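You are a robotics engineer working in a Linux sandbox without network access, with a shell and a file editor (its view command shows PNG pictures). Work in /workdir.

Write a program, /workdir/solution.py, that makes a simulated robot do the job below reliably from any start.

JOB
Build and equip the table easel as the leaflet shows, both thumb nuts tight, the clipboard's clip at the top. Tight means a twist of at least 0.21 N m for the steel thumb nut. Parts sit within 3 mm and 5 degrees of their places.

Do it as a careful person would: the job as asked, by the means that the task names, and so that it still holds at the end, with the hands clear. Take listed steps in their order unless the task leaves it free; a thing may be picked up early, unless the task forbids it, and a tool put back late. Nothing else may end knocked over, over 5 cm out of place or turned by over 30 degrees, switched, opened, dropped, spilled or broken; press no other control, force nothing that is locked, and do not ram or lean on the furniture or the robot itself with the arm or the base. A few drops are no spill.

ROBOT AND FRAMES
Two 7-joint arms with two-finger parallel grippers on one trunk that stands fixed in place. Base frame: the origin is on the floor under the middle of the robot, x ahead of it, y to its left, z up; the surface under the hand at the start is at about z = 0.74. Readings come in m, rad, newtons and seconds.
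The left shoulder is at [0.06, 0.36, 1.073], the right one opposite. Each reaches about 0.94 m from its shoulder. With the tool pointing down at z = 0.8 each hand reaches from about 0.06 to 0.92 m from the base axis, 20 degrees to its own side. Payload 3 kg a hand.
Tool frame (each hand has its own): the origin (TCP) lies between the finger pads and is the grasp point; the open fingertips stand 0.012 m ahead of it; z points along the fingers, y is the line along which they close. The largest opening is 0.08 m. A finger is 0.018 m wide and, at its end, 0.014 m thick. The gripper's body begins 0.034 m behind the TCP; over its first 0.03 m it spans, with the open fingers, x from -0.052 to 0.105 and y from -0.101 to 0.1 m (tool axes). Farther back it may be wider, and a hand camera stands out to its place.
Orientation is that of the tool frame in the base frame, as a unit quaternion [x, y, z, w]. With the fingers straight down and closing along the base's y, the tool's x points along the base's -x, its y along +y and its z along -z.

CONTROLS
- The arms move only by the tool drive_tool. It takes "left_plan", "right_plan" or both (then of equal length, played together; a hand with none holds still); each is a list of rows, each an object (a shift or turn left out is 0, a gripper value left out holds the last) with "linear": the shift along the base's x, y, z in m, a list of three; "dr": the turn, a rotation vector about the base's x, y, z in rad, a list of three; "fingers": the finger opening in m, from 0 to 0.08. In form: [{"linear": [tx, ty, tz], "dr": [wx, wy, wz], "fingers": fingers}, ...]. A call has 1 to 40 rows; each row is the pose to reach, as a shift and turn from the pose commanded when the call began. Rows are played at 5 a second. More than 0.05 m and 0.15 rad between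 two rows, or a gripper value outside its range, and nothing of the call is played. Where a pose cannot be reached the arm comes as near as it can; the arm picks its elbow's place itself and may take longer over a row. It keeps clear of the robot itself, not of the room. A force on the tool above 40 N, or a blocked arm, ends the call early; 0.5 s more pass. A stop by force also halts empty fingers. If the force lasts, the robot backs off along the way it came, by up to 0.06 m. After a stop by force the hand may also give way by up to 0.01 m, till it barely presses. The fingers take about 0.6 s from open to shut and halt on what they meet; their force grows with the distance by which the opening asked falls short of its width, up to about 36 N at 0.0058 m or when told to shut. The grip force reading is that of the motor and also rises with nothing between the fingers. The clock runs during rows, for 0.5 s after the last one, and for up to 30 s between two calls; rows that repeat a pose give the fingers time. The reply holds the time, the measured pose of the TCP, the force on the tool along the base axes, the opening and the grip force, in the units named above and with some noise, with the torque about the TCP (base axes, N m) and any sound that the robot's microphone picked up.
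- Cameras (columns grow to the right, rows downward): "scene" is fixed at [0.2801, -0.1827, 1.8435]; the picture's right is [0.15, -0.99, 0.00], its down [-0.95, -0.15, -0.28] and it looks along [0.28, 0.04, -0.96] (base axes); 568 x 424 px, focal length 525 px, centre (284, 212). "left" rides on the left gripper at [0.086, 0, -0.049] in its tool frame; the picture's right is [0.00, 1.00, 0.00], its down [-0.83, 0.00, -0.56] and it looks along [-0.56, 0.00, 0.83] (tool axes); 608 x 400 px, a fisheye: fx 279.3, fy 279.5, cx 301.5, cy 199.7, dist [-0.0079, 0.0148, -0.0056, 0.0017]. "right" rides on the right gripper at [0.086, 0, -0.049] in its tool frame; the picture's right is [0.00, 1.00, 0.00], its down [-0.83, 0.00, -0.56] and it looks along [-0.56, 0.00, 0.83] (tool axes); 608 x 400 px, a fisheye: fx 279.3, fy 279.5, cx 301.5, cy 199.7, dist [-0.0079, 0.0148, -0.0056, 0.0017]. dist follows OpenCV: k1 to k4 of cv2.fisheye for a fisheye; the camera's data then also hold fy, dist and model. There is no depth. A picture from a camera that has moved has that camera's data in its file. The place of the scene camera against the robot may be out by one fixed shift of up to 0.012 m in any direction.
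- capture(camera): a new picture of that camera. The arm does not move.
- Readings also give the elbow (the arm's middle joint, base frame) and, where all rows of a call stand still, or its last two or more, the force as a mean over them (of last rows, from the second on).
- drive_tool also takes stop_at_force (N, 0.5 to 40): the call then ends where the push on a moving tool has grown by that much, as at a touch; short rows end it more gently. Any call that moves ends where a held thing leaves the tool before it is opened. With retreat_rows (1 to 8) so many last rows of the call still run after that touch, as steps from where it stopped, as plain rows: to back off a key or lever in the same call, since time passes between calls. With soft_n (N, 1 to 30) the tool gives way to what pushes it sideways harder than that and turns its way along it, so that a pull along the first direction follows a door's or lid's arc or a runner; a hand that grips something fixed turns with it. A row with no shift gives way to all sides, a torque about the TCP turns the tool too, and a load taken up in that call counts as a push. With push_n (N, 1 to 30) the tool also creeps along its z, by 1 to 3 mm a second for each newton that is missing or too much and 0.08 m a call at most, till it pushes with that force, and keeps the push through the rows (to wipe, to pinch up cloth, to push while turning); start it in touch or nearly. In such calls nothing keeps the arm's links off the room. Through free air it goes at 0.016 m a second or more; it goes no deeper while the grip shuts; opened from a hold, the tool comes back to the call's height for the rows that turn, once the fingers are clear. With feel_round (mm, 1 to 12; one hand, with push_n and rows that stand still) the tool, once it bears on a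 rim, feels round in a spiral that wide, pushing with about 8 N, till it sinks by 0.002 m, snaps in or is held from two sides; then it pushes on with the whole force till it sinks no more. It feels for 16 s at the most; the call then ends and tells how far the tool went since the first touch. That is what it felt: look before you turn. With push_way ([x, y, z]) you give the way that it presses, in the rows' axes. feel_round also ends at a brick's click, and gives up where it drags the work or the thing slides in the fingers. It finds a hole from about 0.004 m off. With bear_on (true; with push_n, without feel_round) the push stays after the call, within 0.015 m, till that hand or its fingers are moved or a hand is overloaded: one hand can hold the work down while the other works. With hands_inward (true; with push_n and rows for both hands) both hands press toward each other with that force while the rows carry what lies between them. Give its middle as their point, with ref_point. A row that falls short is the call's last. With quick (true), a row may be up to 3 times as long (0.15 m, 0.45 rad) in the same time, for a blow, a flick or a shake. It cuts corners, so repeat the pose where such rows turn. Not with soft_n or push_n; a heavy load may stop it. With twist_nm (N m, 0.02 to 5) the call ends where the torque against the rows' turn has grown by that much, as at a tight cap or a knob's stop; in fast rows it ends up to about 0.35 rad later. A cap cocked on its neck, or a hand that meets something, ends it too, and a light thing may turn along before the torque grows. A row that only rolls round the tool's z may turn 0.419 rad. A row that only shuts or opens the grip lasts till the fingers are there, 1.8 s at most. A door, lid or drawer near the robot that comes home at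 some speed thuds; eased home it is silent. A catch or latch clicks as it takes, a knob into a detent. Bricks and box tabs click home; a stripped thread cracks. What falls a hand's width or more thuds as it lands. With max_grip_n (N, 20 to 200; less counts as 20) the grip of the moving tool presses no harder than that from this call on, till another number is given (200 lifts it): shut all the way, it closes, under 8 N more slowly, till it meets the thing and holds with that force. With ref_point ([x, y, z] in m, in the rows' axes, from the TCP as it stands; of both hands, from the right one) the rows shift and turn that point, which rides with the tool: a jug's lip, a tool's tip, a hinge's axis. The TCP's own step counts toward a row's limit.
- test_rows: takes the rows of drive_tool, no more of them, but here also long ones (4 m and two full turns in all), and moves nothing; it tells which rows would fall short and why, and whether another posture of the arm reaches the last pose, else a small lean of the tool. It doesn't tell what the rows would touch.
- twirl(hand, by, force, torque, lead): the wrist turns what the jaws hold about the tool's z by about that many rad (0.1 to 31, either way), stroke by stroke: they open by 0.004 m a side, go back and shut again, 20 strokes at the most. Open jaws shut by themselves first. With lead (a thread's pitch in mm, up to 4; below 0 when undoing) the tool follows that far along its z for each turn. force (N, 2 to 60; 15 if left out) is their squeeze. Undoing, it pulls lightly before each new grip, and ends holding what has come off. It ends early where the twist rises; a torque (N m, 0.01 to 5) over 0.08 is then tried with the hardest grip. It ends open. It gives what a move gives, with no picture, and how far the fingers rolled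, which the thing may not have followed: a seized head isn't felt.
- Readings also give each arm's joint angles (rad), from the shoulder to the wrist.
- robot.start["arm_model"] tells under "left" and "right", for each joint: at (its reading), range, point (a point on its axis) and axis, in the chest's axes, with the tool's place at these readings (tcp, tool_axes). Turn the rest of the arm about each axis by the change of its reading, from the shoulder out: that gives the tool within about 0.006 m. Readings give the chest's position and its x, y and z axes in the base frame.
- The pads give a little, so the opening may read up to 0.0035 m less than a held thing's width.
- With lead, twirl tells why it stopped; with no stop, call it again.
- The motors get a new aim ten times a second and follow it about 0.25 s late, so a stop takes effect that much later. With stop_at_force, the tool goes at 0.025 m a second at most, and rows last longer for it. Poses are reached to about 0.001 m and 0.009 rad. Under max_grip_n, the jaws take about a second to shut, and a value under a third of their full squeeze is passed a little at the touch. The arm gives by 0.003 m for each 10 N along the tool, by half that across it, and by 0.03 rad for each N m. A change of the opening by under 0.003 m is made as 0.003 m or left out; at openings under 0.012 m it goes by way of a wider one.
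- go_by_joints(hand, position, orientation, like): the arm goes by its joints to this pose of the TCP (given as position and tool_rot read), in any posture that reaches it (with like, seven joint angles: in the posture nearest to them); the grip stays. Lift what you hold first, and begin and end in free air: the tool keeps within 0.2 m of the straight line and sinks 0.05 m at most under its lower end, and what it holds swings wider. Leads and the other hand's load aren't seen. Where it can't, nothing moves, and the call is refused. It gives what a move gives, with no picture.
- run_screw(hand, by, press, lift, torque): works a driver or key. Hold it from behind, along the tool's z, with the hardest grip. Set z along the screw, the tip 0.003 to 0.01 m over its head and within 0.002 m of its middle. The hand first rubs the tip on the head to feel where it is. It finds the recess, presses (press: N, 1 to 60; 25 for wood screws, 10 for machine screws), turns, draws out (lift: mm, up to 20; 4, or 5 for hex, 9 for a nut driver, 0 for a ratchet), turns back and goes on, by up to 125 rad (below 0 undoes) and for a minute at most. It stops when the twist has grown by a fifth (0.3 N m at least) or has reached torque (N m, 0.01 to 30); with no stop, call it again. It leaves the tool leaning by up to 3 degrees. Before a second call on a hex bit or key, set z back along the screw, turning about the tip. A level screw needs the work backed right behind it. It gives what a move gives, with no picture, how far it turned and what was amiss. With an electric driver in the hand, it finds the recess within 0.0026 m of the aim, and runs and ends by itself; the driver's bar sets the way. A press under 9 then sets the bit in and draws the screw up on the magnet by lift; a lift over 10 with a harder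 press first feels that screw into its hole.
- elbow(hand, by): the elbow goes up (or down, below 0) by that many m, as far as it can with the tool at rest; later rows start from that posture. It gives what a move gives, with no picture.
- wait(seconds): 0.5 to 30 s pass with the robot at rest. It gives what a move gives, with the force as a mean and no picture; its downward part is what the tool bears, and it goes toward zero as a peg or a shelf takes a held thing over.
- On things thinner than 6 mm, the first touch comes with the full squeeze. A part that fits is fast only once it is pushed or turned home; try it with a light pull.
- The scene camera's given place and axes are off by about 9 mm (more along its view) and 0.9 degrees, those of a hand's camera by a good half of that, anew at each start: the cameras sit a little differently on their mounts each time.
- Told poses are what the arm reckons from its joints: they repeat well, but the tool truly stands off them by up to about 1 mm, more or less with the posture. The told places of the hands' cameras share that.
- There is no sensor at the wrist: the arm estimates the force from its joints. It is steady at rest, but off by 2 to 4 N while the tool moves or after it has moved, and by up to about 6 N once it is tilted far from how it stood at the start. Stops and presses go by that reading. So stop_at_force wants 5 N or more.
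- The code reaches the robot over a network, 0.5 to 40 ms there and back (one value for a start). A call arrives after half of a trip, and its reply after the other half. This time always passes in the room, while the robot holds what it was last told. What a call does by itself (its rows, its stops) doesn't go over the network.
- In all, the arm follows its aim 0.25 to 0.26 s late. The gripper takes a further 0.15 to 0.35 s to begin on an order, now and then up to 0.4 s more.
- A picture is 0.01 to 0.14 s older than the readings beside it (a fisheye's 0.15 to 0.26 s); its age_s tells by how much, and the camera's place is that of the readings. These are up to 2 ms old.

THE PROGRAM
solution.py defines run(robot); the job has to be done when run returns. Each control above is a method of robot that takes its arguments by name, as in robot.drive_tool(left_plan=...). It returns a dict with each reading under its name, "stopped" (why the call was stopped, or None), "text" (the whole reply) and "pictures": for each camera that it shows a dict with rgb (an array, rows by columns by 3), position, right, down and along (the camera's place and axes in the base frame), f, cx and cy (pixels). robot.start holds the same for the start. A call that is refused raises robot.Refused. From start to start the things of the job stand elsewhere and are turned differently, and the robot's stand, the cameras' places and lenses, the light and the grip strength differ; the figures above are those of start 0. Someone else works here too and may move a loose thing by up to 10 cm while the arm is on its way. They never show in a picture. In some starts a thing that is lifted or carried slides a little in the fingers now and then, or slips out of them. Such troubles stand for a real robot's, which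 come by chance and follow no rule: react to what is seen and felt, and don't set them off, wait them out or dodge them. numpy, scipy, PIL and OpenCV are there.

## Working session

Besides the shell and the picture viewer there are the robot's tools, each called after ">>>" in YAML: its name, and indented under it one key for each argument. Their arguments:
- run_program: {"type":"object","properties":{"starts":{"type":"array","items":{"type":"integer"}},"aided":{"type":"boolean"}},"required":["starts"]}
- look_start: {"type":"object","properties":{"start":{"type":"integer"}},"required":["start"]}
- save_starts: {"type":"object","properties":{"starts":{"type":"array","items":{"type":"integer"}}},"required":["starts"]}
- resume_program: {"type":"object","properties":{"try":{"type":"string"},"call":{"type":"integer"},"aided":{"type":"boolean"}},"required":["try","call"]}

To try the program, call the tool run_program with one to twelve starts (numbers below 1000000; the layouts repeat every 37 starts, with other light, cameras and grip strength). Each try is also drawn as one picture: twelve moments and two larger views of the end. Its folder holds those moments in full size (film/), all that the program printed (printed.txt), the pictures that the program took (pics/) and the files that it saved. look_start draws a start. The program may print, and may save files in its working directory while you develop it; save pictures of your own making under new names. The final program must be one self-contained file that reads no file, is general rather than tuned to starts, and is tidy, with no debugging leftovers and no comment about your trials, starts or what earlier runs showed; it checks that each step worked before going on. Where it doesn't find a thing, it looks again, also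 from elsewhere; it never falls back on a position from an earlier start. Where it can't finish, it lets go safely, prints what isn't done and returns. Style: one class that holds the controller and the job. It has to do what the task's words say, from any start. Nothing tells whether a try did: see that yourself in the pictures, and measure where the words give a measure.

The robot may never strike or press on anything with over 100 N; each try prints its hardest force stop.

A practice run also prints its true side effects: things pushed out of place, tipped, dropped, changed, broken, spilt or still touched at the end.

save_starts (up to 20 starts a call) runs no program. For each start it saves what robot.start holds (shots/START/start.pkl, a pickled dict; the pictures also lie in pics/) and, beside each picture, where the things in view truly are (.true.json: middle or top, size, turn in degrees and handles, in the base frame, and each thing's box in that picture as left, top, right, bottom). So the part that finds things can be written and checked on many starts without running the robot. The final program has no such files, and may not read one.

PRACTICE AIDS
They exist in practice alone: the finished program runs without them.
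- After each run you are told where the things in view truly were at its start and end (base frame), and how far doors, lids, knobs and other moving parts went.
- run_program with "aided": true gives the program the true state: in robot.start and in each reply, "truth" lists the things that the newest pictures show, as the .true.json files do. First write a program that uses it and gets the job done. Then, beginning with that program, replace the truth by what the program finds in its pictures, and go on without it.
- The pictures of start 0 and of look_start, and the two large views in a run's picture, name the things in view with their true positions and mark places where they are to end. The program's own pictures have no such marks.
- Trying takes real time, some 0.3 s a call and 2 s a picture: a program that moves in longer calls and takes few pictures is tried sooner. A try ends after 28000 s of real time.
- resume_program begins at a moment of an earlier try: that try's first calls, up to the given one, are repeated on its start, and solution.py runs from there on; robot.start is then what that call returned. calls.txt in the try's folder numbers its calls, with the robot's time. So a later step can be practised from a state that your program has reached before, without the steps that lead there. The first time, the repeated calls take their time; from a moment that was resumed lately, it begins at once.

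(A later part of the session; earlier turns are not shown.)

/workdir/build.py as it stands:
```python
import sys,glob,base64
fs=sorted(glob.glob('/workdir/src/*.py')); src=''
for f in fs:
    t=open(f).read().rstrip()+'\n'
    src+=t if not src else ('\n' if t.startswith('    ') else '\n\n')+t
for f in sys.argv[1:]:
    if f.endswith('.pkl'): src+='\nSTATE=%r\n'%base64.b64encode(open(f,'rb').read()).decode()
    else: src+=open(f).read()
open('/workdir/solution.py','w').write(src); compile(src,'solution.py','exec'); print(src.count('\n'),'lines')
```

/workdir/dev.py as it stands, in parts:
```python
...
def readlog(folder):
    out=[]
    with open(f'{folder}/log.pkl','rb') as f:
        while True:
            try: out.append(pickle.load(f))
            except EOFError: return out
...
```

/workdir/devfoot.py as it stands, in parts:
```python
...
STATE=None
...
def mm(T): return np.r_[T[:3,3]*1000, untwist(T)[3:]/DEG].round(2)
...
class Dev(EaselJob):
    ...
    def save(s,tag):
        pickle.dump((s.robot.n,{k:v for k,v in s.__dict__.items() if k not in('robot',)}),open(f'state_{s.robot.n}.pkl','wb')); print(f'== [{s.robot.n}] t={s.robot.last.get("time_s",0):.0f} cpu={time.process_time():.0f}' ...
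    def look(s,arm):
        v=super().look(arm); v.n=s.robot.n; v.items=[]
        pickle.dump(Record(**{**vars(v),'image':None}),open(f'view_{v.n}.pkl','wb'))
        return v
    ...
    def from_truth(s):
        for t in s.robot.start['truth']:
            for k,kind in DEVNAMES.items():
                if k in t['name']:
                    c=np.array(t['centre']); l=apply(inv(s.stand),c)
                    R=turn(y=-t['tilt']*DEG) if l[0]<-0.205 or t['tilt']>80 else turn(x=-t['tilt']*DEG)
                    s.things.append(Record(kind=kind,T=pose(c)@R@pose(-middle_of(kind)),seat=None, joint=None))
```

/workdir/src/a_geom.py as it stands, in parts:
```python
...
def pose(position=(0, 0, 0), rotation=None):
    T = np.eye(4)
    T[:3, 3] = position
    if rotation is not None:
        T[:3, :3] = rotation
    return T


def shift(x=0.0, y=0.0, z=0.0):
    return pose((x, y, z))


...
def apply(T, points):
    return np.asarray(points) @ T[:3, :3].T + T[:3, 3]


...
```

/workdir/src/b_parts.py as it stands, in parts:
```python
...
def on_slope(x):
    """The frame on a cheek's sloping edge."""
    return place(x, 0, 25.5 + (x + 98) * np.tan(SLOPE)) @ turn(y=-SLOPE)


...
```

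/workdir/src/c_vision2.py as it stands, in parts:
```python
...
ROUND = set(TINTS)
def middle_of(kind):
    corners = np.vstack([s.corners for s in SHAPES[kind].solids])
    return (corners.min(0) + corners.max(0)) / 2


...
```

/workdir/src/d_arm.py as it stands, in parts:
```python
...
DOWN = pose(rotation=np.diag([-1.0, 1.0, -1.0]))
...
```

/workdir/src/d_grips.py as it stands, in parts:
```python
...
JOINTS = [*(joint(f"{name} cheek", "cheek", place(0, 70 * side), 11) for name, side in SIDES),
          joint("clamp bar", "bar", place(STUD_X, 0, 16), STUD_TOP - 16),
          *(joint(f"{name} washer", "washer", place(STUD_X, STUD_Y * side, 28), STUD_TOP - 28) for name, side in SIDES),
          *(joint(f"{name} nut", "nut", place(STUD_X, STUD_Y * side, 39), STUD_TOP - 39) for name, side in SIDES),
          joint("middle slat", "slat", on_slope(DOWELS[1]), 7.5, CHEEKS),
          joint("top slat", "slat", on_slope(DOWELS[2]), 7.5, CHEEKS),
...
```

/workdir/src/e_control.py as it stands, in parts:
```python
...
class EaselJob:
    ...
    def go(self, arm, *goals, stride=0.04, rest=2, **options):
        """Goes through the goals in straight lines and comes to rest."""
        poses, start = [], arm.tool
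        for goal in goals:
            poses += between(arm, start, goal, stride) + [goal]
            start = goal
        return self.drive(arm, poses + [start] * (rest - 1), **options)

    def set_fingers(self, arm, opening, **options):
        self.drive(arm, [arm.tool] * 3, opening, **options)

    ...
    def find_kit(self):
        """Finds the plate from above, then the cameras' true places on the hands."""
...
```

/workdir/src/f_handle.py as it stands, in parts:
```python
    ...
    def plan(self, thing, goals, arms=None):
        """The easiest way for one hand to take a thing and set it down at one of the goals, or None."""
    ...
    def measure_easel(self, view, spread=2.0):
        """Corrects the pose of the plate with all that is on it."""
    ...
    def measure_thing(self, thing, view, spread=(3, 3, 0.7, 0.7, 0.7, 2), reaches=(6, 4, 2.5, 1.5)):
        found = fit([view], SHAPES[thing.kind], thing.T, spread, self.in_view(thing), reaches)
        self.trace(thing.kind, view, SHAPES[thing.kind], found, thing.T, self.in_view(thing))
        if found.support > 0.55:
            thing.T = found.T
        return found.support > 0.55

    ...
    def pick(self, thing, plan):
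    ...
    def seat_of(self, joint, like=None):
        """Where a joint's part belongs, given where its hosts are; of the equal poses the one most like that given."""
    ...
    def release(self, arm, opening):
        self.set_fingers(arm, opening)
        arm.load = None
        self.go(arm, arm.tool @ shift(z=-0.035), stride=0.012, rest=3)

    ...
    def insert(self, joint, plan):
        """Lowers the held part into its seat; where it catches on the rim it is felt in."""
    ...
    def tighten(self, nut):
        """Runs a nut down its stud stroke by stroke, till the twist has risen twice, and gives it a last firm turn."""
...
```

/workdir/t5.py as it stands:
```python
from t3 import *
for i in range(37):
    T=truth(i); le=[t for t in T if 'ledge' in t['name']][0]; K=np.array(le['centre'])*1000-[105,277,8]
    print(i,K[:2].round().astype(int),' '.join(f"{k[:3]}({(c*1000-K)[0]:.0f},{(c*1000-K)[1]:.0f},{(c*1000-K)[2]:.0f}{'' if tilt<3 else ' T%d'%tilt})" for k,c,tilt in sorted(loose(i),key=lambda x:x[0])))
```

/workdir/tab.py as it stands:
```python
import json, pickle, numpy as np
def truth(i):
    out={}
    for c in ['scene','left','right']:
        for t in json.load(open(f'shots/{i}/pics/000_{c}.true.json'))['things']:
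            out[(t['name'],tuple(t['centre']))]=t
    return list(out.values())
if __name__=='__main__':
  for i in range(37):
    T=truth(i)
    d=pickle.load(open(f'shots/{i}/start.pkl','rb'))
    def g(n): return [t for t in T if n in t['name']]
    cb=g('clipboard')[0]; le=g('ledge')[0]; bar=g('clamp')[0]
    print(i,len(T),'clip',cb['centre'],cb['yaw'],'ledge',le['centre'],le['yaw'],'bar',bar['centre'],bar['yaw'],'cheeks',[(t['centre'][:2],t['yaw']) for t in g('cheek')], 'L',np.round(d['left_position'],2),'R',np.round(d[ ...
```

View /workdir/start0/pics/000_scene.png

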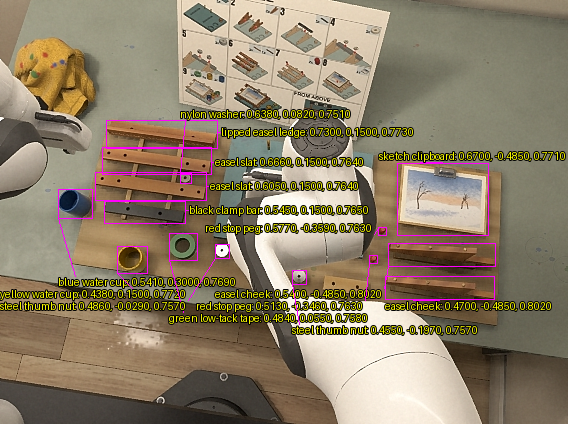

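```bash
cd /workdir && python t5.py; python - <<'E'
from tab import truth
for t in truth(0): print({k:v for k,v in t.items() if k!='box'})
E
```

```text
0 [ 625 -127] blu(-84,427,4 T16) nut(-139,98,-8) nut(-170,-70,-8) peg(-48,-232,-2) peg(-112,-219,-2) tap(-141,182,-7) was(13,209,-14) was(-183,-6,-14) yel(-187,277,7)
1 [775 -77] blu(-223,361,4 T19) nut(-170,-8,-8) nut(-220,-144,-15 T14) peg(-138,-170,-2) peg(-46,-263,-2) tap(-160,187,-7) was(-156,54,-14) was(-47,258,-14) yel(-146,288,7)
2 [775 -77] blu(-219,383,5 T24) nut(-170,-8,-8) nut(-178,-90,-8) peg(-114,-237,-2) peg(-184,-301,-2) tap(-175,175,-7) was(-170,107,-14) was(-153,30,-14) yel(-160,279,7)
3 [775  23] blu(-194,376,7) nut(-170,-8,-8) nut(-203,-58,-8) peg(-55,-283,-2) peg(-196,-302,-2) tap(-134,194,-7) was(8,254,-14) was(-192,139,-14) yel(-160,279,7)
4 [575 -77] blu(-87,421,5 T24) nut(-170,-8,-8) nut(-155,-60,-8) peg(-202,-253,-2) peg(-123,-245,-2) tap(-158,209,-7) was(-140,95,-14) was(-187,123,-14) yel(-160,279,7)
5 [675 -27] blu(-159,426,4 T17) nut(-170,-8,-8) nut(-161,-61,-8) peg(-205,-178,-2) peg(-195,-250,-2) tap(-194,182,-7) was(-137,200,-14) was(-192,72,-14) yel(-160,279,7)
6 [775  23] blu(-180,379,7) nut(-192,-4,-8) nut(-170,-70,-8) peg(-20,-224,-2) peg(-141,-221,-2) tap(-192,180,-7) was(-111,154,-14) was(-46,184,-14) yel(-141,264,7)
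7 [775 -77] blu(-111,426,4 T18) nut(-170,-8,-8) nut(-187,-86,-8) peg(-14,-226,-2) peg(-201,-314,-2) tap(-160,187,-7) was(-94,180,-14) was(-195,48,-14) yel(-148,286,7)
8 [725 -77] blu(-114,401,7) nut(-170,-8,-8) nut(-170,-70,-8) peg(-186,-284,-2) peg(-198,-220,-2) tap(-160,187,-7) was(-58,202,-14) was(-176,119,-14) yel(-138,283,7)
9 [675 -77] blu(-150,396,7) nut(-170,-8,-8) nut(-226,-78,-12 T90) peg(-175,-143,3) peg(29,-238,-2) tap(-166,173,-7) was(-160,106,-14) was(-181,36,-14) yel(-160,279,7)
10 [ 625 -127] blu(-160,367,7) nut(-171,51,-8) nut(-202,-101,-8) peg(32,-235,-2) peg(-204,-159,-2) tap(-179,148,-7) was(12,150,-14) was(-80,151,-14) yel(-150,266,7)
11 [725  23] blu(-223,381,4 T18) nut(-192,-23,-8) nut(-170,-70,-8) peg(-112,-299,-2) peg(-157,-182,3) tap(-160,187,-7) was(6,296,-14) was(-108,162,-14) yel(-160,279,7)
12 [675 -77] blu(-191,408,7) nut(-172,-21,-8) nut(-157,-108,-8) peg(-128,-268,-2) peg(-140,-162,-2) tap(-160,187,-7) was(16,362,-14) was(-175,89,-14) yel(-162,264,7)
13 [675 -77] blu(-194,426,4 T18) nut(-188,7,-8) nut(-220,-129,-15 T14) peg(-151,-197,-2) peg(-195,-282,-2) tap(-160,187,-7) was(-170,107,-14) was(-88,167,-14) yel(-184,281,7)
14 [ 825 -127] blu(-201,378,7) nut(-170,-8,-8) nut(-203,-88,-8) peg(-152,-155,-2) peg(-181,-264,-2) tap(-151,197,-7) was(-105,359,-14) was(-170,52,-14) yel(-160,279,7)
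15 [ 725 -177] blu(-187,381,7) nut(-173,-24,-8) nut(-225,-94,-12 T90) peg(-174,-225,-2) peg(-108,-226,-2) tap(-168,212,-7) was(-174,93,-14) was(-107,286,-14) yel(-189,287,7)
16 [725 -77] blu(-159,426,4 T18) nut(-186,-8,-8) nut(-221,-55,-14 T33) peg(-97,-222,-2) peg(-141,-170,-9 T90) tap(-153,177,-7) was(-170,107,-14) was(-170,52,-14) yel(-160,279,7)
17 [675 -27] blu(-81,409,7) nut(-174,4,-8) nut(-218,-116,-13 T53) peg(-201,-323,-2) peg(-170,-226,-2) tap(-186,200,-7) was(-153,125,-14) was(-156,-52,-14) yel(-186,300,7)
18 [ 775 -127] blu(-160,367,7) nut(-170,-8,-8) nut(-158,-102,-8) peg(-157,-175,3) peg(-46,-276,-2) tap(-160,187,-7) was(-104,179,-14) was(-170,52,-14) yel(-160,279,7)
19 [ 775 -127] blu(-102,424,4 T19) nut(-160,48,-8) nut(-157,-78,-8) peg(-51,-251,-2) peg(46,-221,-2) tap(-142,179,-7) was(-173,-12,-14) was(-44,188,-14) yel(-178,268,7)
20 [ 675 -127] blu(-133,372,7) nut(-170,-8,-8) nut(-193,-79,-8) peg(-156,-183,3 T4) peg(16,-232,-2) tap(-160,187,-7) was(66,268,-14) was(-194,113,-14) yel(-146,264,7)
21 [825  23] blu(-197,389,7) nut(-170,-8,-8) nut(-209,-140,-8) peg(-149,-183,-2) peg(-52,-265,-2) tap(-174,178,-7) was(-185,90,-14) was(-170,52,-14) yel(-175,288,7)
22 [ 775 -127] blu(-193,369,7) nut(-170,-8,-8) nut(-189,-72,-8) peg(-113,-299,-2) peg(-175,-193,3) tap(-138,172,-7) was(-66,161,-14) was(-174,60,-14) yel(-160,279,7)
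23 [ 775 -177] blu(-163,401,7) nut(-170,-8,-8) nut(-199,-57,-8) peg(-187,-300,-2) peg(-153,-170,-2) tap(-160,187,-7) was(-190,50,-14) was(-104,202,-14) yel(-160,279,7)
24 [675 -77] blu(-192,364,7) nut(-170,-8,-8) nut(-170,-70,-8) peg(-116,-246,-2) peg(-32,-224,-2) tap(-175,52,-7) was(-144,161,-14) was(18,300,-14) yel(-193,263,7)
25 [ 825 -127] blu(-197,403,7) nut(-170,-8,-8) nut(-218,-53,-13 T52) peg(-8,-240,-2) peg(-189,-245,-2) tap(-160,187,-7) was(-58,196,-14) was(-153,83,-14) yel(-163,305,7)
26 [675 -77] blu(-174,401,7) nut(-170,-8,-8) nut(-208,-63,-8) peg(-29,-236,-2) peg(-145,-217,-2) tap(-160,187,-7) was(-193,265,-14) was(-164,86,-14) yel(-171,327,7)
27 [675  23] blu(-190,394,7) nut(-154,-10,-8) nut(-189,-110,-8) peg(-202,-241,-2) peg(-187,-286,-2) tap(-189,207,-7) was(6,251,-14) was(-175,123,-14) yel(-160,279,7)
28 [775 -77] blu(-171,427,3 T16) nut(-170,-8,-8) nut(-167,-106,-8) peg(-194,-289,-2) peg(-112,-226,-2) tap(-151,213,-7) was(-61,155,-14) was(-155,156,-14) yel(-137,320,7)
29 [775 -77] blu(-142,404,7) nut(-170,-8,-8) nut(-170,-70,-8) peg(-84,-220,-2) peg(-50,-260,-2) tap(-160,187,-7) was(-170,107,-14) was(-170,52,-14) yel(-165,269,7)
30 [625 -27] blu(-220,342,5 T22) nut(-170,-8,-8) nut(-218,-153,-13 T53) peg(-112,-220,-2) peg(-127,-262,-2) tap(-160,187,-7) was(-140,93,-14) was(-184,43,-14) yel(-137,263,7)
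31 [ 675 -127] blu(-144,390,7) nut(-154,34,-8) nut(-181,-105,-8) peg(-198,-237,-2) peg(-47,-250,-2) tap(-168,249,-7) was(-135,315,-14) was(-58,151,-14) yel(181,328,-2)
32 [675 -27] blu(-181,378,7) nut(-170,-8,-8) nut(-209,-67,-8) peg(27,-225,-2) peg(71,-239,-2) tap(-160,187,-7) was(-158,91,-14) was(6,209,-14) yel(-177,263,7)
33 [ 725 -177] blu(-224,381,4 T18) nut(-191,37,-8) nut(-170,-70,-8) peg(104,-238,-2) peg(-204,-287,-2) tap(-160,187,-7) was(-156,87,-14) was(15,277,-14) yel(-160,279,7)
34 [675 -77] blu(-220,397,5 T21) nut(-170,-8,-8) nut(-170,-70,-8) peg(-114,-302,-2) peg(-49,-241,-2) tap(-160,187,-7) was(-178,338,-14) was(-170,52,-14) yel(-136,263,7)
35 [725 -27] blu(-219,397,5 T23) nut(-153,-11,-8) nut(-155,-97,-8) peg(-56,-253,-2) peg(15,-240,-2) tap(-150,180,-7) was(-186,48,-14) was(-75,149,-14) yel(-148,264,7)
36 [675 -77] blu(-104,405,7) nut(-162,56,-8) nut(-208,-101,-8) peg(-117,-267,-2) peg(-140,-199,-2) tap(-186,168,-7) was(-170,107,-14) was(-89,156,-14) yel(-165,258,7)
{'name': 'black clamp bar', 'centre': [0.545, 0.15, 0.765], 'size': [0.17, 0.024, 0.012], 'yaw': -90.0, 'tilt': 0, 'foot_top_z': [0.759, 0.771]}
{'name': 'lipped easel ledge', 'centre': [0.73, 0.15, 0.773], 'size': [0.24, 0.032, 0.028], 'yaw': -90.0, 'tilt': 0, 'foot_top_z': [0.759, 0.787]}
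{'name': 'easel cheek', 'centre': [0.54, -0.485, 0.802], 'size': [0.012, 0.22, 0.095], 'yaw': -180.0, 'tilt': 0, 'foot_top_z': [0.754, 0.849]}
{'name': 'easel slat', 'centre': [0.605, 0.15, 0.764], 'size': [0.24, 0.028, 0.01], 'yaw': -90.0, 'tilt': 0, 'foot_top_z': [0.759, 0.769]}
{'name': 'red stop peg', 'centre': [0.577, -0.359, 0.763], 'size': [0.014, 0.014, 0.028], 'yaw': -8.0, 'tilt': 0, 'foot_top_z': [0.749, 0.777]}
{'name': 'nylon washer', 'centre': [0.638, 0.082, 0.751], 'size': [0.022, 0.022, 0.005], 'yaw': -162.0, 'tilt': 0, 'foot_top_z': [0.749, 0.754]}
{'name': 'blue water cup', 'centre': [0.541, 0.3, 0.769], 'size': [0.05, 0.05, 0.046], 'yaw': 157.0, 'tilt': 16, 'foot_top_z': [0.737, 0.8]}
{'name': 'easel cheek', 'centre': [0.47, -0.485, 0.802], 'size': [0.012, 0.22, 0.095], 'yaw': -180.0, 'tilt': 0, 'foot_top_z': [0.754, 0.849]}
{'name': 'easel slat', 'centre': [0.666, 0.15, 0.764], 'size': [0.24, 0.028, 0.01], 'yaw': -90.0, 'tilt': 0, 'foot_top_z': [0.759, 0.769]}
{'name': 'red stop peg', 'centre': [0.513, -0.346, 0.763], 'size': [0.014, 0.014, 0.028], 'yaw': 17.0, 'tilt': 0, 'foot_top_z': [0.749, 0.777]}
{'name': 'nylon washer', 'centre': [0.442, -0.133, 0.751], 'size': [0.022, 0.022, 0.005], 'yaw': -75.0, 'tilt': 0, 'foot_top_z': [0.749, 0.754]}
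{'name': 'yellow water cup', 'centre': [0.438, 0.15, 0.772], 'size': [0.05, 0.05, 0.046], 'yaw': 104.0, 'tilt': 0, 'foot_top_z': [0.749, 0.795]}
{'name': 'green low-tack tape', 'centre': [0.484, 0.055, 0.758], 'size': [0.054, 0.054, 0.019], 'yaw': -114.0, 'tilt': 0, 'foot_top_z': [0.749, 0.768]}
{'name': 'sketch clipboard', 'centre': [0.67, -0.485, 0.771], 'size': [0.19, 0.14, 0.024], 'yaw': -90.0, 'tilt': 0, 'foot_top_z': [0.759, 0.783]}
{'name': 'steel thumb nut', 'centre': [0.486, -0.029, 0.757], 'size': [0.028, 0.028, 0.016], 'yaw': 179.0, 'tilt': 0, 'foot_top_z': [0.749, 0.765]}
{'name': 'steel thumb nut', 'centre': [0.455, -0.197, 0.757], 'size': [0.028, 0.028, 0.016], 'yaw': -90.0, 'tilt': 0, 'foot_top_z': [0.749, 0.765]}
```

```bash
cd /workdir && cat runs/020_start4/printed.txt | tail -120; ls runs/020_start4 runs/018_start26 | head -60
```

```text
K [575.07 -77.04 764.01   0.     0.     0.06] leaflet [182.78 -67.85   0.16  -0.01   0.01  -8.44]
== [14] t=33 cpu=8 kit
left cheek right [ 10.     0.    63.9   18.82  -0.   179.01]
   [16] cheek     sup 0.83 n 175 d [-2.07 -0.25  0.69  0.14  0.84 -0.03] doubt [0.39 0.09 0.23]
   [21] load      sup 0.87 n 64 d [ 2.01  0.01 -1.27 -0.33  0.3  -0.09] doubt [0.31 0.16 0.42]
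   opening 0.0117 in hand vs grip [ 2.23 -0.37  1.01 -0.25 -0.38  0.12]
   [23] easel     sup 1.00 n 242 d [ 0.03  0.09  0.11  0.02 -0.02  0.07] doubt [0.15 0.17 0.15]
   [23] load      sup 0.97 n 72 d [ 0.4  -0.14 -0.58  0.29  0.77  0.11] doubt [0.3  0.15 0.41]
   [23] error [ 1.69  0.7   4.01  0.31 -0.6  -0.46]
   [25] easel     sup 0.99 n 233 d [-0.1  -0.19  0.22 -0.04  0.02 -0.14] doubt [0.16 0.18 0.15]
   [25] load      sup 0.95 n 69 d [ 0.15 -0.03 -0.23 -0.01 -0.22  0.04] doubt [0.29 0.16 0.41]
   [25] error [ 0.01 -0.14  0.04  0.15  0.29  0.02]
   [26] after [ 0.5   0.11  1.5  -0.08 -0.06  0.04] True [-1.3  0.3  1.1]
   [27] easel     sup 0.97 n 217 d [ 0.01  0.28 -0.1  -0.01 -0.09  0.07] doubt [0.21 0.19 0.15]
   [27] load      sup 0.98 n 71 d [-0.04 -0.01 -0.11  0.14 -0.01 -0.04] doubt [0.29 0.15 0.4 ]
   [27] seated [ 0.55  0.    1.72  0.08  0.04 -0.02]
   [30] easel     sup 0.91 n 463 d [-0.08 -0.1   0.37  0.14 -0.04  0.  ] doubt [0.09 0.06 0.08]
   [30] cheek     sup 0.81 n 166 d [ 0.65 -0.    1.28  0.01 -0.23  0.01] doubt [0.36 0.09 0.21]
   seat err [ 0.65 -0.    1.28  0.01 -0.23  0.01]
== [30] t=60 cpu=11 left cheek
right cheek right [ 10.     0.    64.48  28.16  -0.   177.78]
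   [32] cheek     sup 0.72 n 133 d [ 1.   -0.95 -0.1  -0.08 -1.11  0.46] doubt [0.58 0.11 0.26]
   [37] load      sup 0.86 n 56 d [ 1.13  0.04 -1.58  0.45 -0.76 -0.19] doubt [0.29 0.19 0.4 ]
   opening 0.0117 in hand vs grip [ 0.5   0.5   1.66  0.45  0.74 -0.18]
   [39] easel     sup 0.88 n 311 d [-0.43 -0.18  0.04  0.13  0.1   0.07] doubt [0.08 0.1  0.06]
   [39] load      sup 0.95 n 61 d [ 0.39 -0.01 -0.58 -0.19 -0.55 -0.09] doubt [0.29 0.18 0.4 ]
   [39] error [-0.07 -0.21  3.9  -0.16  0.47 -0.14]
   [40] after [ 0.07  0.22  1.37 -0.12  0.24  0.08] True [ 0.  -1.   3.1]
   [41] easel     sup 0.82 n 225 d [ 0.34  0.1   0.01  0.    0.03 -0.14] doubt [0.1  0.12 0.08]
   [41] load      sup 0.97 n 64 d [-0.09 -0.03  0.13  0.07  0.09 -0.02] doubt [0.29 0.16 0.39]
   [41] seated [-0.14  0.22  1.25 -0.06  0.13  0.22]
   [44] easel     sup 0.80 n 527 d [-0.56  0.23 -0.   -0.06 -0.11  0.1 ] doubt [0.06 0.05 0.05]
   [44] cheek     sup 0.73 n 140 d [ 0.59  0.44  0.64  0.06 -1.03 -0.39] doubt [0.32 0.1  0.16]
   seat err [ 0.59  0.44  0.64  0.06 -1.03 -0.39]
== [44] t=88 cpu=16 right cheek
clamp bar right [ 0.   0.  10.3  0.   0.  90. ]
   [46] bar       sup 1.00 n 96 d [ 0.29  0.27  0.07 -0.12  0.21  0.12] doubt [0.14 0.11 0.15]
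   [51] load      sup 0.97 n 80 d [-0.23 -0.08 -0.2  -0.03 -0.    0.03] doubt [0.1  0.06 0.09]
   opening 0.0234 in hand vs grip [ 0.07  0.12  0.57  0.12 -0.01 -0.01]
   [53] easel     sup 0.80 n 215 d [ 0.43 -0.51  0.17 -0.34 -0.12  0.04] doubt [0.16 0.11 0.11]
   [53] load      sup 0.99 n 81 d [-0.01  0.03 -0.01 -0.03 -0.   -0.02] doubt [0.1  0.06 0.09]
   [53] error [-0.36 -0.2   2.93  0.45  0.26  0.04]
   [54] after [ 0.34  0.55 -0.97  0.13 -0.06 -0.04] False [ 2.4 -0.6  3.6]
   [55] easel     sup 0.84 n 155 d [ 0.24  0.14 -0.23 -0.01  0.18 -0.1 ] doubt [0.08 0.1  0.14]
   [55] load      sup 1.00 n 58 d [-0.06  0.02  0.23  0.    0.11 -0.  ] doubt [0.11 0.14 0.52]
   [55] seated [ 0.04  0.63 -0.64  0.03 -0.24  0.07]
   [58] easel     sup 0.77 n 356 d [ 0.04 -0.05  0.39 -0.06  0.06  0.12] doubt [0.06 0.07 0.08]
   [58] bar       sup 1.00 n 75 d [ 0.22  0.42 -0.44  0.09 -0.14 -0.05] doubt [0.2  0.12 0.34]
   seat err [ 0.22  0.42 -0.44  0.09 -0.14 -0.05]
== [58] t=118 cpu=21 clamp bar
left washer right [   0.      0.     14.8   -17.25   -2.27 -164.16]
   [60] washer    sup 0.96 n 46 d [-0.7  -0.08 -0.03  0.07  0.26 -0.  ] doubt [0.71 0.2  0.57]
   [65] load      sup 0.91 n 39 d [-0.24 -0.01  0.14  0.04 -1.16 -0.01] doubt [0.87 0.1  0.7 ]
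   opening 0.0204 in hand vs grip [-0.98 -0.24 -0.21 -0.33  0.98  0.  ]
   [67] easel     sup 0.83 n 299 d [-0.08 -0.02  0.    0.16 -0.01  0.09] doubt [0.05 0.12 0.15]
   [67] load      sup 0.95 n 41 d [-0.11  0.05  0.09 -0.14  0.36  0.03] doubt [0.88 0.09 0.66]
   [67] error [-0.13  0.3   2.65  0.09 -0.54 -0.26]
   [68] after [-0.28  0.05 -1.05 -0.04  0.1   0.15] False [-0.2  0.2  3.8]
   [69] easel     sup 0.76 n 165 d [ 0.1   0.06 -0.21 -0.12  0.06 -0.07] doubt [0.06 0.15 0.17]
   [69] load      sup 0.84 n 12 d [ 0.16 -0.02 -0.13  0.15 -0.1  -0.03] doubt [1.06 0.23 0.81]
   [69] seated [-0.1  -0.02 -0.55  0.12  0.36  0.22]
   [72] easel     sup 0.87 n 344 d [ 0.02 -0.05 -0.53  0.28 -0.02  0.02] doubt [0.04 0.12 0.12]
   [72] washer    sup 0.97 n 33 d [ 0.74  0.26  0.42  0.16 -0.36  0.  ] doubt [0.67 0.19 0.54]
   seat err [ 0.74  0.26  0.42  0.16 -0.36  0.  ]
== [72] t=150 cpu=27 left washer
right washer right [ 0.   0.  13.2  0.   0.   0. ]
   [74] washer    sup 0.98 n 47 d [ 0.17 -0.13 -0.02 -0.14 -0.05  0.  ] doubt [0.54 0.07 0.6 ]
   [79] load      sup 0.93 n 43 d [-0.27 -0.17 -0.14 -0.13 -0.88 -0.  ] doubt [0.83 0.09 0.62]
   opening 0.021 in hand vs grip [-0.53 -0.14  0.31 -0.01 -1.05  0.23]
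   [81] easel     sup 0.74 n 317 d [-0.15 -0.82 -0.11 -0.05 -0.22  0.03] doubt [0.06 0.07 0.08]
   [81] load      sup 0.91 n 42 d [-0.04  0.01  0.07  0.07  0.69  0.  ] doubt [0.85 0.08 0.61]
   [81] error [ 0.32  0.3   2.62 -0.35  0.62 -0.11]
   [83] easel     sup 0.73 n 303 d [-0.08  0.45  0.22  0.14  0.02 -0.01] doubt [0.07 0.08 0.08]
   [83] load      sup 0.91 n 42 d [-0.12  0.    0.1  -0.01 -0.19 -0.  ] doubt [0.84 0.09 0.62]
   [83] error [ 0.49  0.31  0.12  0.1   0.18 -0.1 ]
   [84] after [ 0.31 -0.21 -0.28 -0.13 -0.16  0.24] False [2.8 1.3 3.5]
   [85] easel     sup 0.70 n 214 d [ 0.35  0.26 -0.13 -0.24  0.06 -0.21] doubt [0.1  0.13 0.14]
   [85] load      sup 0.87 n 14 d [ 0.12  0.04 -0.05 -0.16  0.66 -0.  ] doubt [1.01 0.12 0.72]
   [85] seated [-0.21 -0.14 -0.14  0.27  0.44  0.45]
   [88] easel     sup 0.79 n 381 d [-0.03 -0.54 -0.15  0.24 -0.1   0.15] doubt [0.05 0.05 0.08]
   [88] washer    sup 0.96 n 27 d [-0.37 -0.11  0.15  0.03  0.45 -0.  ] doubt [0.58 0.09 0.64]
   seat err [-0.37 -0.11  0.15  0.03  0.45 -0.  ]
== [88] t=180 cpu=33 right washer
left nut left [ 0.   0.  18.8  0.   0.   0. ]
   [91] nut       sup 0.03 n 2 d [ 1.72 -0.98  0.16  0.   -0.01  0.  ] doubt [0.86 0.51 0.67]
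TROUBLE the nut isn't where it was
Traceback (most recent call last):
  File "solution.py", line 1344, in run
    j.pick(t,p); print('   opening',p.arm.opening,'in hand vs grip',mm(p.grip.T@t.in_hand))
    ~~~~~~^^^^^
  File "solution.py", line 1152, in pick
    raise RuntimeError(f"the {thing.kind} isn't where it was")
RuntimeError: the nut isn't where it was
runs/018_start26:
calls.txt
film
film.png
log.pkl
pics
printed.txt
solution.py
view_191.pkl
view_193.pkl
view_195.pkl
view_197.pkl
view_199.pkl
view_204.pkl
view_206.pkl
view_208.pkl
view_210.pkl
view_212.pkl
view_217.pkl
view_219.pkl
view_221.pkl
view_223.pkl
view_225.pkl
view_229.pkl

runs/020_start4:
calls.txt
film
film.png
log.pkl
pics
printed.txt
solution.py
state_14.pkl
state_30.pkl
state_44.pkl
state_58.pkl
state_72.pkl
state_88.pkl
view_12.pkl
view_14.pkl
view_16.pkl
view_21.pkl
view_23.pkl
view_25.pkl
view_27.pkl
view_3.pkl
view_30.pkl
view_32.pkl
view_37.pkl
view_39.pkl
view_4.pkl
view_41.pkl
view_44.pkl
view_46.pkl
view_51.pkl
view_53.pkl
view_55.pkl
view_58.pkl
view_60.pkl
```

```bash
cd /workdir && python - <<'E'
from tab import truth
import collections
c=collections.Counter()
ex={}
for i in range(37):
    for t in truth(i): c[t['name']]+=1; ex[t['name']]=(i,t)
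print(c)
for n,(i,t) in ex.items():
    if not any(k in n for k in ('nut','washer','peg','cup','slat','cheek','tape')): print(i,{k:v for k,v in t.items() if k!='box'})
E
cat tab.py; python - <<'E'
import sys; sys.path.insert(0,'/workdir')
import os; os.chdir('/workdir')
from dev import *
names=set()
for f in ['runs/020_start4','runs/018_start26']:
  for n,kw,r in readlog(f):
    for t in (r.get('truth') or []):
        if t['name'] not in names: names.add(t['name']); print({k:v for k,v in t.items() if k!='box'})
E
```

```text
Counter({'easel cheek': 74, 'easel slat': 74, 'red stop peg': 74, 'nylon washer': 74, 'steel thumb nut': 74, 'black clamp bar': 37, 'lipped easel ledge': 37, 'blue water cup': 37, 'yellow water cup': 37, 'green low-tack tape': 37, 'sketch clipboard': 37})
36 {'name': 'black clamp bar', 'centre': [0.595, 0.2, 0.765], 'size': [0.17, 0.024, 0.012], 'yaw': -90.0, 'tilt': 0, 'foot_top_z': [0.759, 0.771]}
36 {'name': 'lipped easel ledge', 'centre': [0.78, 0.2, 0.773], 'size': [0.24, 0.032, 0.028], 'yaw': -90.0, 'tilt': 0, 'foot_top_z': [0.759, 0.787]}
36 {'name': 'sketch clipboard', 'centre': [0.72, -0.435, 0.771], 'size': [0.19, 0.14, 0.024], 'yaw': -90.0, 'tilt': 0, 'foot_top_z': [0.759, 0.783]}
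import json, pickle, numpy as np
def truth(i):
    out={}
    for c in ['scene','left','right']:
        for t in json.load(open(f'shots/{i}/pics/000_{c}.true.json'))['things']:
            out[(t['name'],tuple(t['centre']))]=t
    return list(out.values())
if __name__=='__main__':
  for i in range(37):
    T=truth(i)
    d=pickle.load(open(f'shots/{i}/start.pkl','rb'))
    def g(n): return [t for t in T if n in t['name']]
    cb=g('clipboard')[0]; le=g('ledge')[0]; bar=g('clamp')[0]
    print(i,len(T),'clip',cb['centre'],cb['yaw'],'ledge',le['centre'],le['yaw'],'bar',bar['centre'],bar['yaw'],'cheeks',[(t['centre'][:2],t['yaw']) for t in g('cheek')], 'L',np.round(d['left_position'],2),'R',np.round(d['right_position'],2))
{'name': 'black clamp bar', 'centre': [0.495, 0.2, 0.765], 'size': [0.17, 0.024, 0.012], 'yaw': -90.0, 'tilt': 0, 'foot_top_z': [0.759, 0.771]}
{'name': 'lipped easel ledge', 'centre': [0.68, 0.2, 0.773], 'size': [0.24, 0.032, 0.028], 'yaw': -90.0, 'tilt': 0, 'foot_top_z': [0.759, 0.787]}
{'name': 'easel cheek', 'centre': [0.49, -0.435, 0.802], 'size': [0.012, 0.22, 0.095], 'yaw': -180.0, 'tilt': 0, 'foot_top_z': [0.754, 0.849]}
{'name': 'easel slat', 'centre': [0.555, 0.2, 0.764], 'size': [0.24, 0.028, 0.01], 'yaw': -90.0, 'tilt': 0, 'foot_top_z': [0.759, 0.769]}
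{'name': 'red stop peg', 'centre': [0.373, -0.33, 0.763], 'size': [0.014, 0.014, 0.028], 'yaw': 159.0, 'tilt': 0, 'foot_top_z': [0.749, 0.777]}
{'name': 'nylon washer', 'centre': [0.435, 0.018, 0.751], 'size': [0.022, 0.022, 0.005], 'yaw': -177.0, 'tilt': 0, 'foot_top_z': [0.749, 0.754]}
{'name': 'blue water cup', 'centre': [0.488, 0.344, 0.77], 'size': [0.05, 0.05, 0.046], 'yaw': -144.0, 'tilt': 24, 'foot_top_z': [0.735, 0.805]}
{'name': 'yellow water cup', 'centre': [0.415, 0.202, 0.772], 'size': [0.05, 0.05, 0.046], 'yaw': -90.0, 'tilt': 0, 'foot_top_z': [0.749, 0.795]}
{'name': 'green low-tack tape', 'centre': [0.417, 0.132, 0.758], 'size': [0.054, 0.054, 0.019], 'yaw': -93.0, 'tilt': 0, 'foot_top_z': [0.749, 0.768]}
{'name': 'sketch clipboard', 'centre': [0.62, -0.435, 0.771], 'size': [0.19, 0.14, 0.024], 'yaw': -90.0, 'tilt': 0, 'foot_top_z': [0.759, 0.783]}
{'name': 'steel thumb nut', 'centre': [0.405, -0.085, 0.757], 'size': [0.028, 0.028, 0.016], 'yaw': -90.0, 'tilt': 0, 'foot_top_z': [0.749, 0.765]}
{'name': 'easel base', 'centre': [0.68, -0.114, 0.779], 'size': [0.32, 0.237, 0.06], 'yaw': -90.0, 'tilt': 0, 'foot_top_z': [0.749, 0.809]}
{'name': 'easel parts board', 'centre': [0.635, -0.115, 0.752], 'size': [0.9, 0.34, 0.025], 'yaw': -90.0, 'tilt': 0, 'foot_top_z': [0.74, 0.765]}
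```

```bash
cd /workdir && python - <<'E'
from dev import *
last={}
for n,kw,r in readlog('runs/020_start4'):
    if r.get('truth') and n=='capture':
        for t in r['truth']:
            if t['centre'][2]>0.78 and ('cheek' in t['name'] or 'bar' in t['name'] or 'washer' in t['name']): last[(t['name'],round(t['centre'][1],2))]=t
for t in last.values(): print(t['name'],t['centre'],t['foot_top_z'],t['tilt'],t['yaw'])
E
cat > x1.py <<'E'
def run(robot):
    j=Dev(robot)
    if not STATE:
        j.find_kit(); j.from_truth(); print('K',mm(j.plate),'leaflet',mm(inv(j.plate)@[t for t in j.things if t.kind=='leaflet'][0].T)); j.done=0; j.save('kit')
    while j.done<len(JOINTS):
        J=JOINTS[j.done]
        ps=[(j.plan(t,[j.seat_of(J)]),t) for t in j.things if t.kind==J.kind and t.seat is None]
        if not any(p for p,t in ps): print('NO PLAN',J.name); j.done+=1; continue
        p,t=min([x for x in ps if x[0]],key=lambda x:x[0].cost); arm=p.arm
        print(J.name,p.arm.name,mm(p.grip.T@inv(DOWN)))
        try:
            j.pick(t,p); print('   opening',p.arm.opening,'in hand vs grip',mm(p.grip.T@t.in_hand))
            seat=j.insert(J,p)
        except RuntimeError as e:
            print('TROUBLE',e)
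            if not('left the tool' in str(e) or 'where it was' in str(e)) or t.kind not in ROUND: raise
            arm.load=None; j.set_fingers(arm,0.05); j.go(arm,shift(z=0.05)@arm.tool); j.look(arm)
            x=min([x for x in j.robot.truth if t.kind.split()[0] in x['name']],key=lambda x:norm(x['centre']-t.T[:3,3])); print(x); t.T=pose(x['centre'])@pose(-middle_of(t.kind)); continue
        j.release(p.arm,p.release); t.joint=J; t.seat=inv(j.plate)@seat
        v=j.look(p.arm); j.measure_easel(v); j.measure_thing(t,v,(1,1,1,1,1,1)); print('   seat err',mm(inv(j.seat_of(J,t.T))@t.T))
        x=min([x for x in j.robot.truth if t.kind.split()[0] in x['name']],key=lambda x:norm(x['centre']-t.T[:3,3])); print('   TRUTH',x['centre'],x['foot_top_z'],x['tilt'],x['yaw'],'vs',apply(t.T,middle_of(t.kind))*1000)
        if J.kind=='nut': j.tighten(t)
        j.done+=1; j.save(J.name)
E
sed -i 's/return place(x, 0, 25.5 + /return place(x, 0, 26.6 + /' src/b_parts.py && python build.py devfoot.py x1.py runs/020_start4/state_88.pkl
```

```text
easel cheek [0.42, -0.435, 0.819] [0.771, 0.867] 0 -179.0
easel cheek [0.585, -0.007, 0.802] [0.754, 0.849] 0 -90.0
easel cheek [0.585, -0.147, 0.802] [0.754, 0.849] 0 -90.0
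black clamp bar [0.495, 0.2, 0.783] [0.777, 0.789] 0 -90.0
black clamp bar [0.678, -0.078, 0.787] [0.781, 0.793] 0 -90.0
nylon washer [0.678, -0.043, 0.795] [0.793, 0.798] 0 34.0
nylon washer [0.677, -0.112, 0.795] [0.793, 0.798] 0 -176.0
1358 lines
```

>>> resume_program:
  try: "020_start4"
  call: 88
  aided: true

```text
start 4: the program crashed; ended at 866 s after 298 calls; force stops 0; side effects: easel board is still touched; picture: runs/021_start4/film.png
truly, at the start (base frame, m): black clamp bar middle [0.495, 0.2, 0.765], turned -90.0 degrees; lipped easel ledge middle [0.68, 0.2, 0.773], turned -90.0 degrees; easel cheek middle [0.49, -0.435, 0.802], turned -180.0 degrees; easel slat middle [0.555, 0.2, 0.764], turned -90.0 degrees; red stop peg middle [0.373, -0.33, 0.763], turned 159.0 degrees; nylon washer middle [0.435, 0.018, 0.751], turned -177.0 degrees; blue water cup middle [0.488, 0.344, 0.77], turned -144.0 degrees; easel cheek middle [0.42, -0.435, 0.802], turned -180.0 degrees; easel slat middle [0.616, 0.2, 0.764], turned -90.0 degrees; red stop peg middle [0.452, -0.322, 0.763], turned -125.0 degrees; nylon washer middle [0.388, 0.046, 0.751], turned 139.0 degrees; yellow water cup middle [0.415, 0.202, 0.772], turned -90.0 degrees; green low-tack tape middle [0.417, 0.132, 0.758], turned -93.0 degrees; sketch clipboard middle [0.62, -0.435, 0.771], turned -90.0 degrees; steel thumb nut middle [0.405, -0.085, 0.757], turned -90.0 degrees; steel thumb nut middle [0.42, -0.137, 0.757], turned -114.0 degrees
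truly, at the end (base frame, m): black clamp bar middle [0.672, -0.082, 0.787], turned -91.0 degrees; lipped easel ledge middle [0.479, -0.08, 0.809], turned -91.0 degrees; easel cheek middle [0.58, -0.011, 0.802], turned -90.0 degrees; easel slat middle [0.604, -0.081, 0.845], turned -91.0 degrees; red stop peg middle [0.602, 0.025, 0.855], turned 10.0 degrees; blue water cup middle [0.488, 0.345, 0.77], turned -144.0 degrees; easel cheek middle [0.578, -0.151, 0.801], turned -90.0 degrees; easel slat middle [0.542, -0.081, 0.823], turned -91.0 degrees; red stop peg middle [0.452, -0.322, 0.763], turned -125.0 degrees; yellow water cup middle [0.415, 0.202, 0.772], turned -90.0 degrees; green low-tack tape middle [0.417, 0.132, 0.758], turned -93.0 degrees; sketch clipboard middle [0.62, -0.435, 0.771], turned -90.0 degrees; steel thumb nut middle [0.672, -0.046, 0.806], turned 94.0 degrees; steel thumb nut middle [0.671, -0.116, 0.806], turned -56.0 degrees; easel parts board middle [0.535, -0.115, 0.752], turned -90.0 degrees; easel base middle [0.575, -0.118, 0.779], turned -90.0 degrees
 -15.69   4.2  149.29]
   [367] peg       sup 0.80 n 29 d [-0.28  0.21  0.14 -0.17 -0.05 -0.  ] doubt [0.37 0.25 0.61]
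   [372] load      sup 0.95 n 18 d [ 0.18 -0.02  0.06  0.18  0.67  0.04] doubt [1.07 0.08 0.49]
   opening 0.0129 in hand vs grip [ 0.27 -0.03  0.01 -0.42 -0.93  0.06]
   [375] easel     sup 0.81 n 262 d [ 0.75 -0.3   0.25 -0.11 -0.19 -0.09] doubt [0.13 0.06 0.09]
   [375] slat      sup 0.89 n 103 d [ 0.32 -0.18 -0.26 -0.28  0.05 -0.23] doubt [0.15 0.08 0.16]
   [375] load      sup 0.96 n 18 d [-0.31  0.02  0.26 -0.02  0.2  -0.  ] doubt [1.06 0.07 0.5 ]
   [375] error [ 0.06 -1.13  3.06 -0.41 -0.32  0.04]
   [377] easel     sup 0.86 n 283 d [-0.34  0.41 -0.17  0.1   0.01  0.01] doubt [0.12 0.06 0.09]
   [377] slat      sup 0.90 n 97 d [ 0.17 -0.01 -0.04 -0.04  0.04 -0.  ] doubt [0.15 0.09 0.17]
   [377] load      sup 0.95 n 18 d [-0.2  -0.02  0.1  -0.04  0.08 -0.01] doubt [1.07 0.08 0.5 ]
   [377] error [ 0.06  0.14  0.49 -0.12 -0.17  0.09]
   [378] after [ 0.85  0.14  0.54 -0.12 -0.17  0.09] True [-3.   2.6 -0.2]
   [379] easel     sup 0.87 n 271 d [-0.02 -0.14 -0.09  0.06 -0.04  0.01] doubt [0.11 0.06 0.08]
   [379] slat      sup 0.92 n 81 d [ 0.02 -0.11 -0.12  0.05  0.04 -0.16] doubt [0.21 0.12 0.22]
   [379] load      sup 0.92 n 11 d [ 0.07 -0.02 -0.07  0.01 -0.07  0.  ] doubt [1.4  0.09 0.63]
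   [379] seated [ 0.92 -0.26  0.57 -0.05 -0.18  0.1 ]
   [382] easel     sup 0.90 n 367 d [-0.02 -0.07 -0.4  -0.1   0.11 -0.  ] doubt [0.12 0.05 0.08]
   [382] peg       sup 0.89 n 25 d [ 0.19  0.17  0.26  0.26 -0.02 -0.  ] doubt [0.54 0.37 0.76]
   seat err [ 0.19  0.17  0.26  0.26 -0.02 -0.  ]
   TRUTH [0.602, 0.025, 0.855] [0.839, 0.871] 20 10.0 vs [603.24  24.83 854.11]
== [382] t=858 cpu=78 left peg
right peg left [  0.     0.    25.9   -6.28 -10.88 -59.77]
   [384] peg       sup 0.97 n 40 d [-0.82  0.13  0.05 -0.16  0.38 -0.  ] doubt [0.35 0.58 0.43]
TROUBLE the hand met something at the peg
Traceback (most recent call last):
  File "solution.py", line 1345, in run
    j.pick(t,p); print('   opening',p.arm.opening,'in hand vs grip',mm(p.grip.T@t.in_hand))
    ~~~~~~^^^^^
  File "solution.py", line 1156, in pick
    raise RuntimeError(f"the hand met something at the {thing.kind}")
RuntimeError: the hand met something at the peg
```

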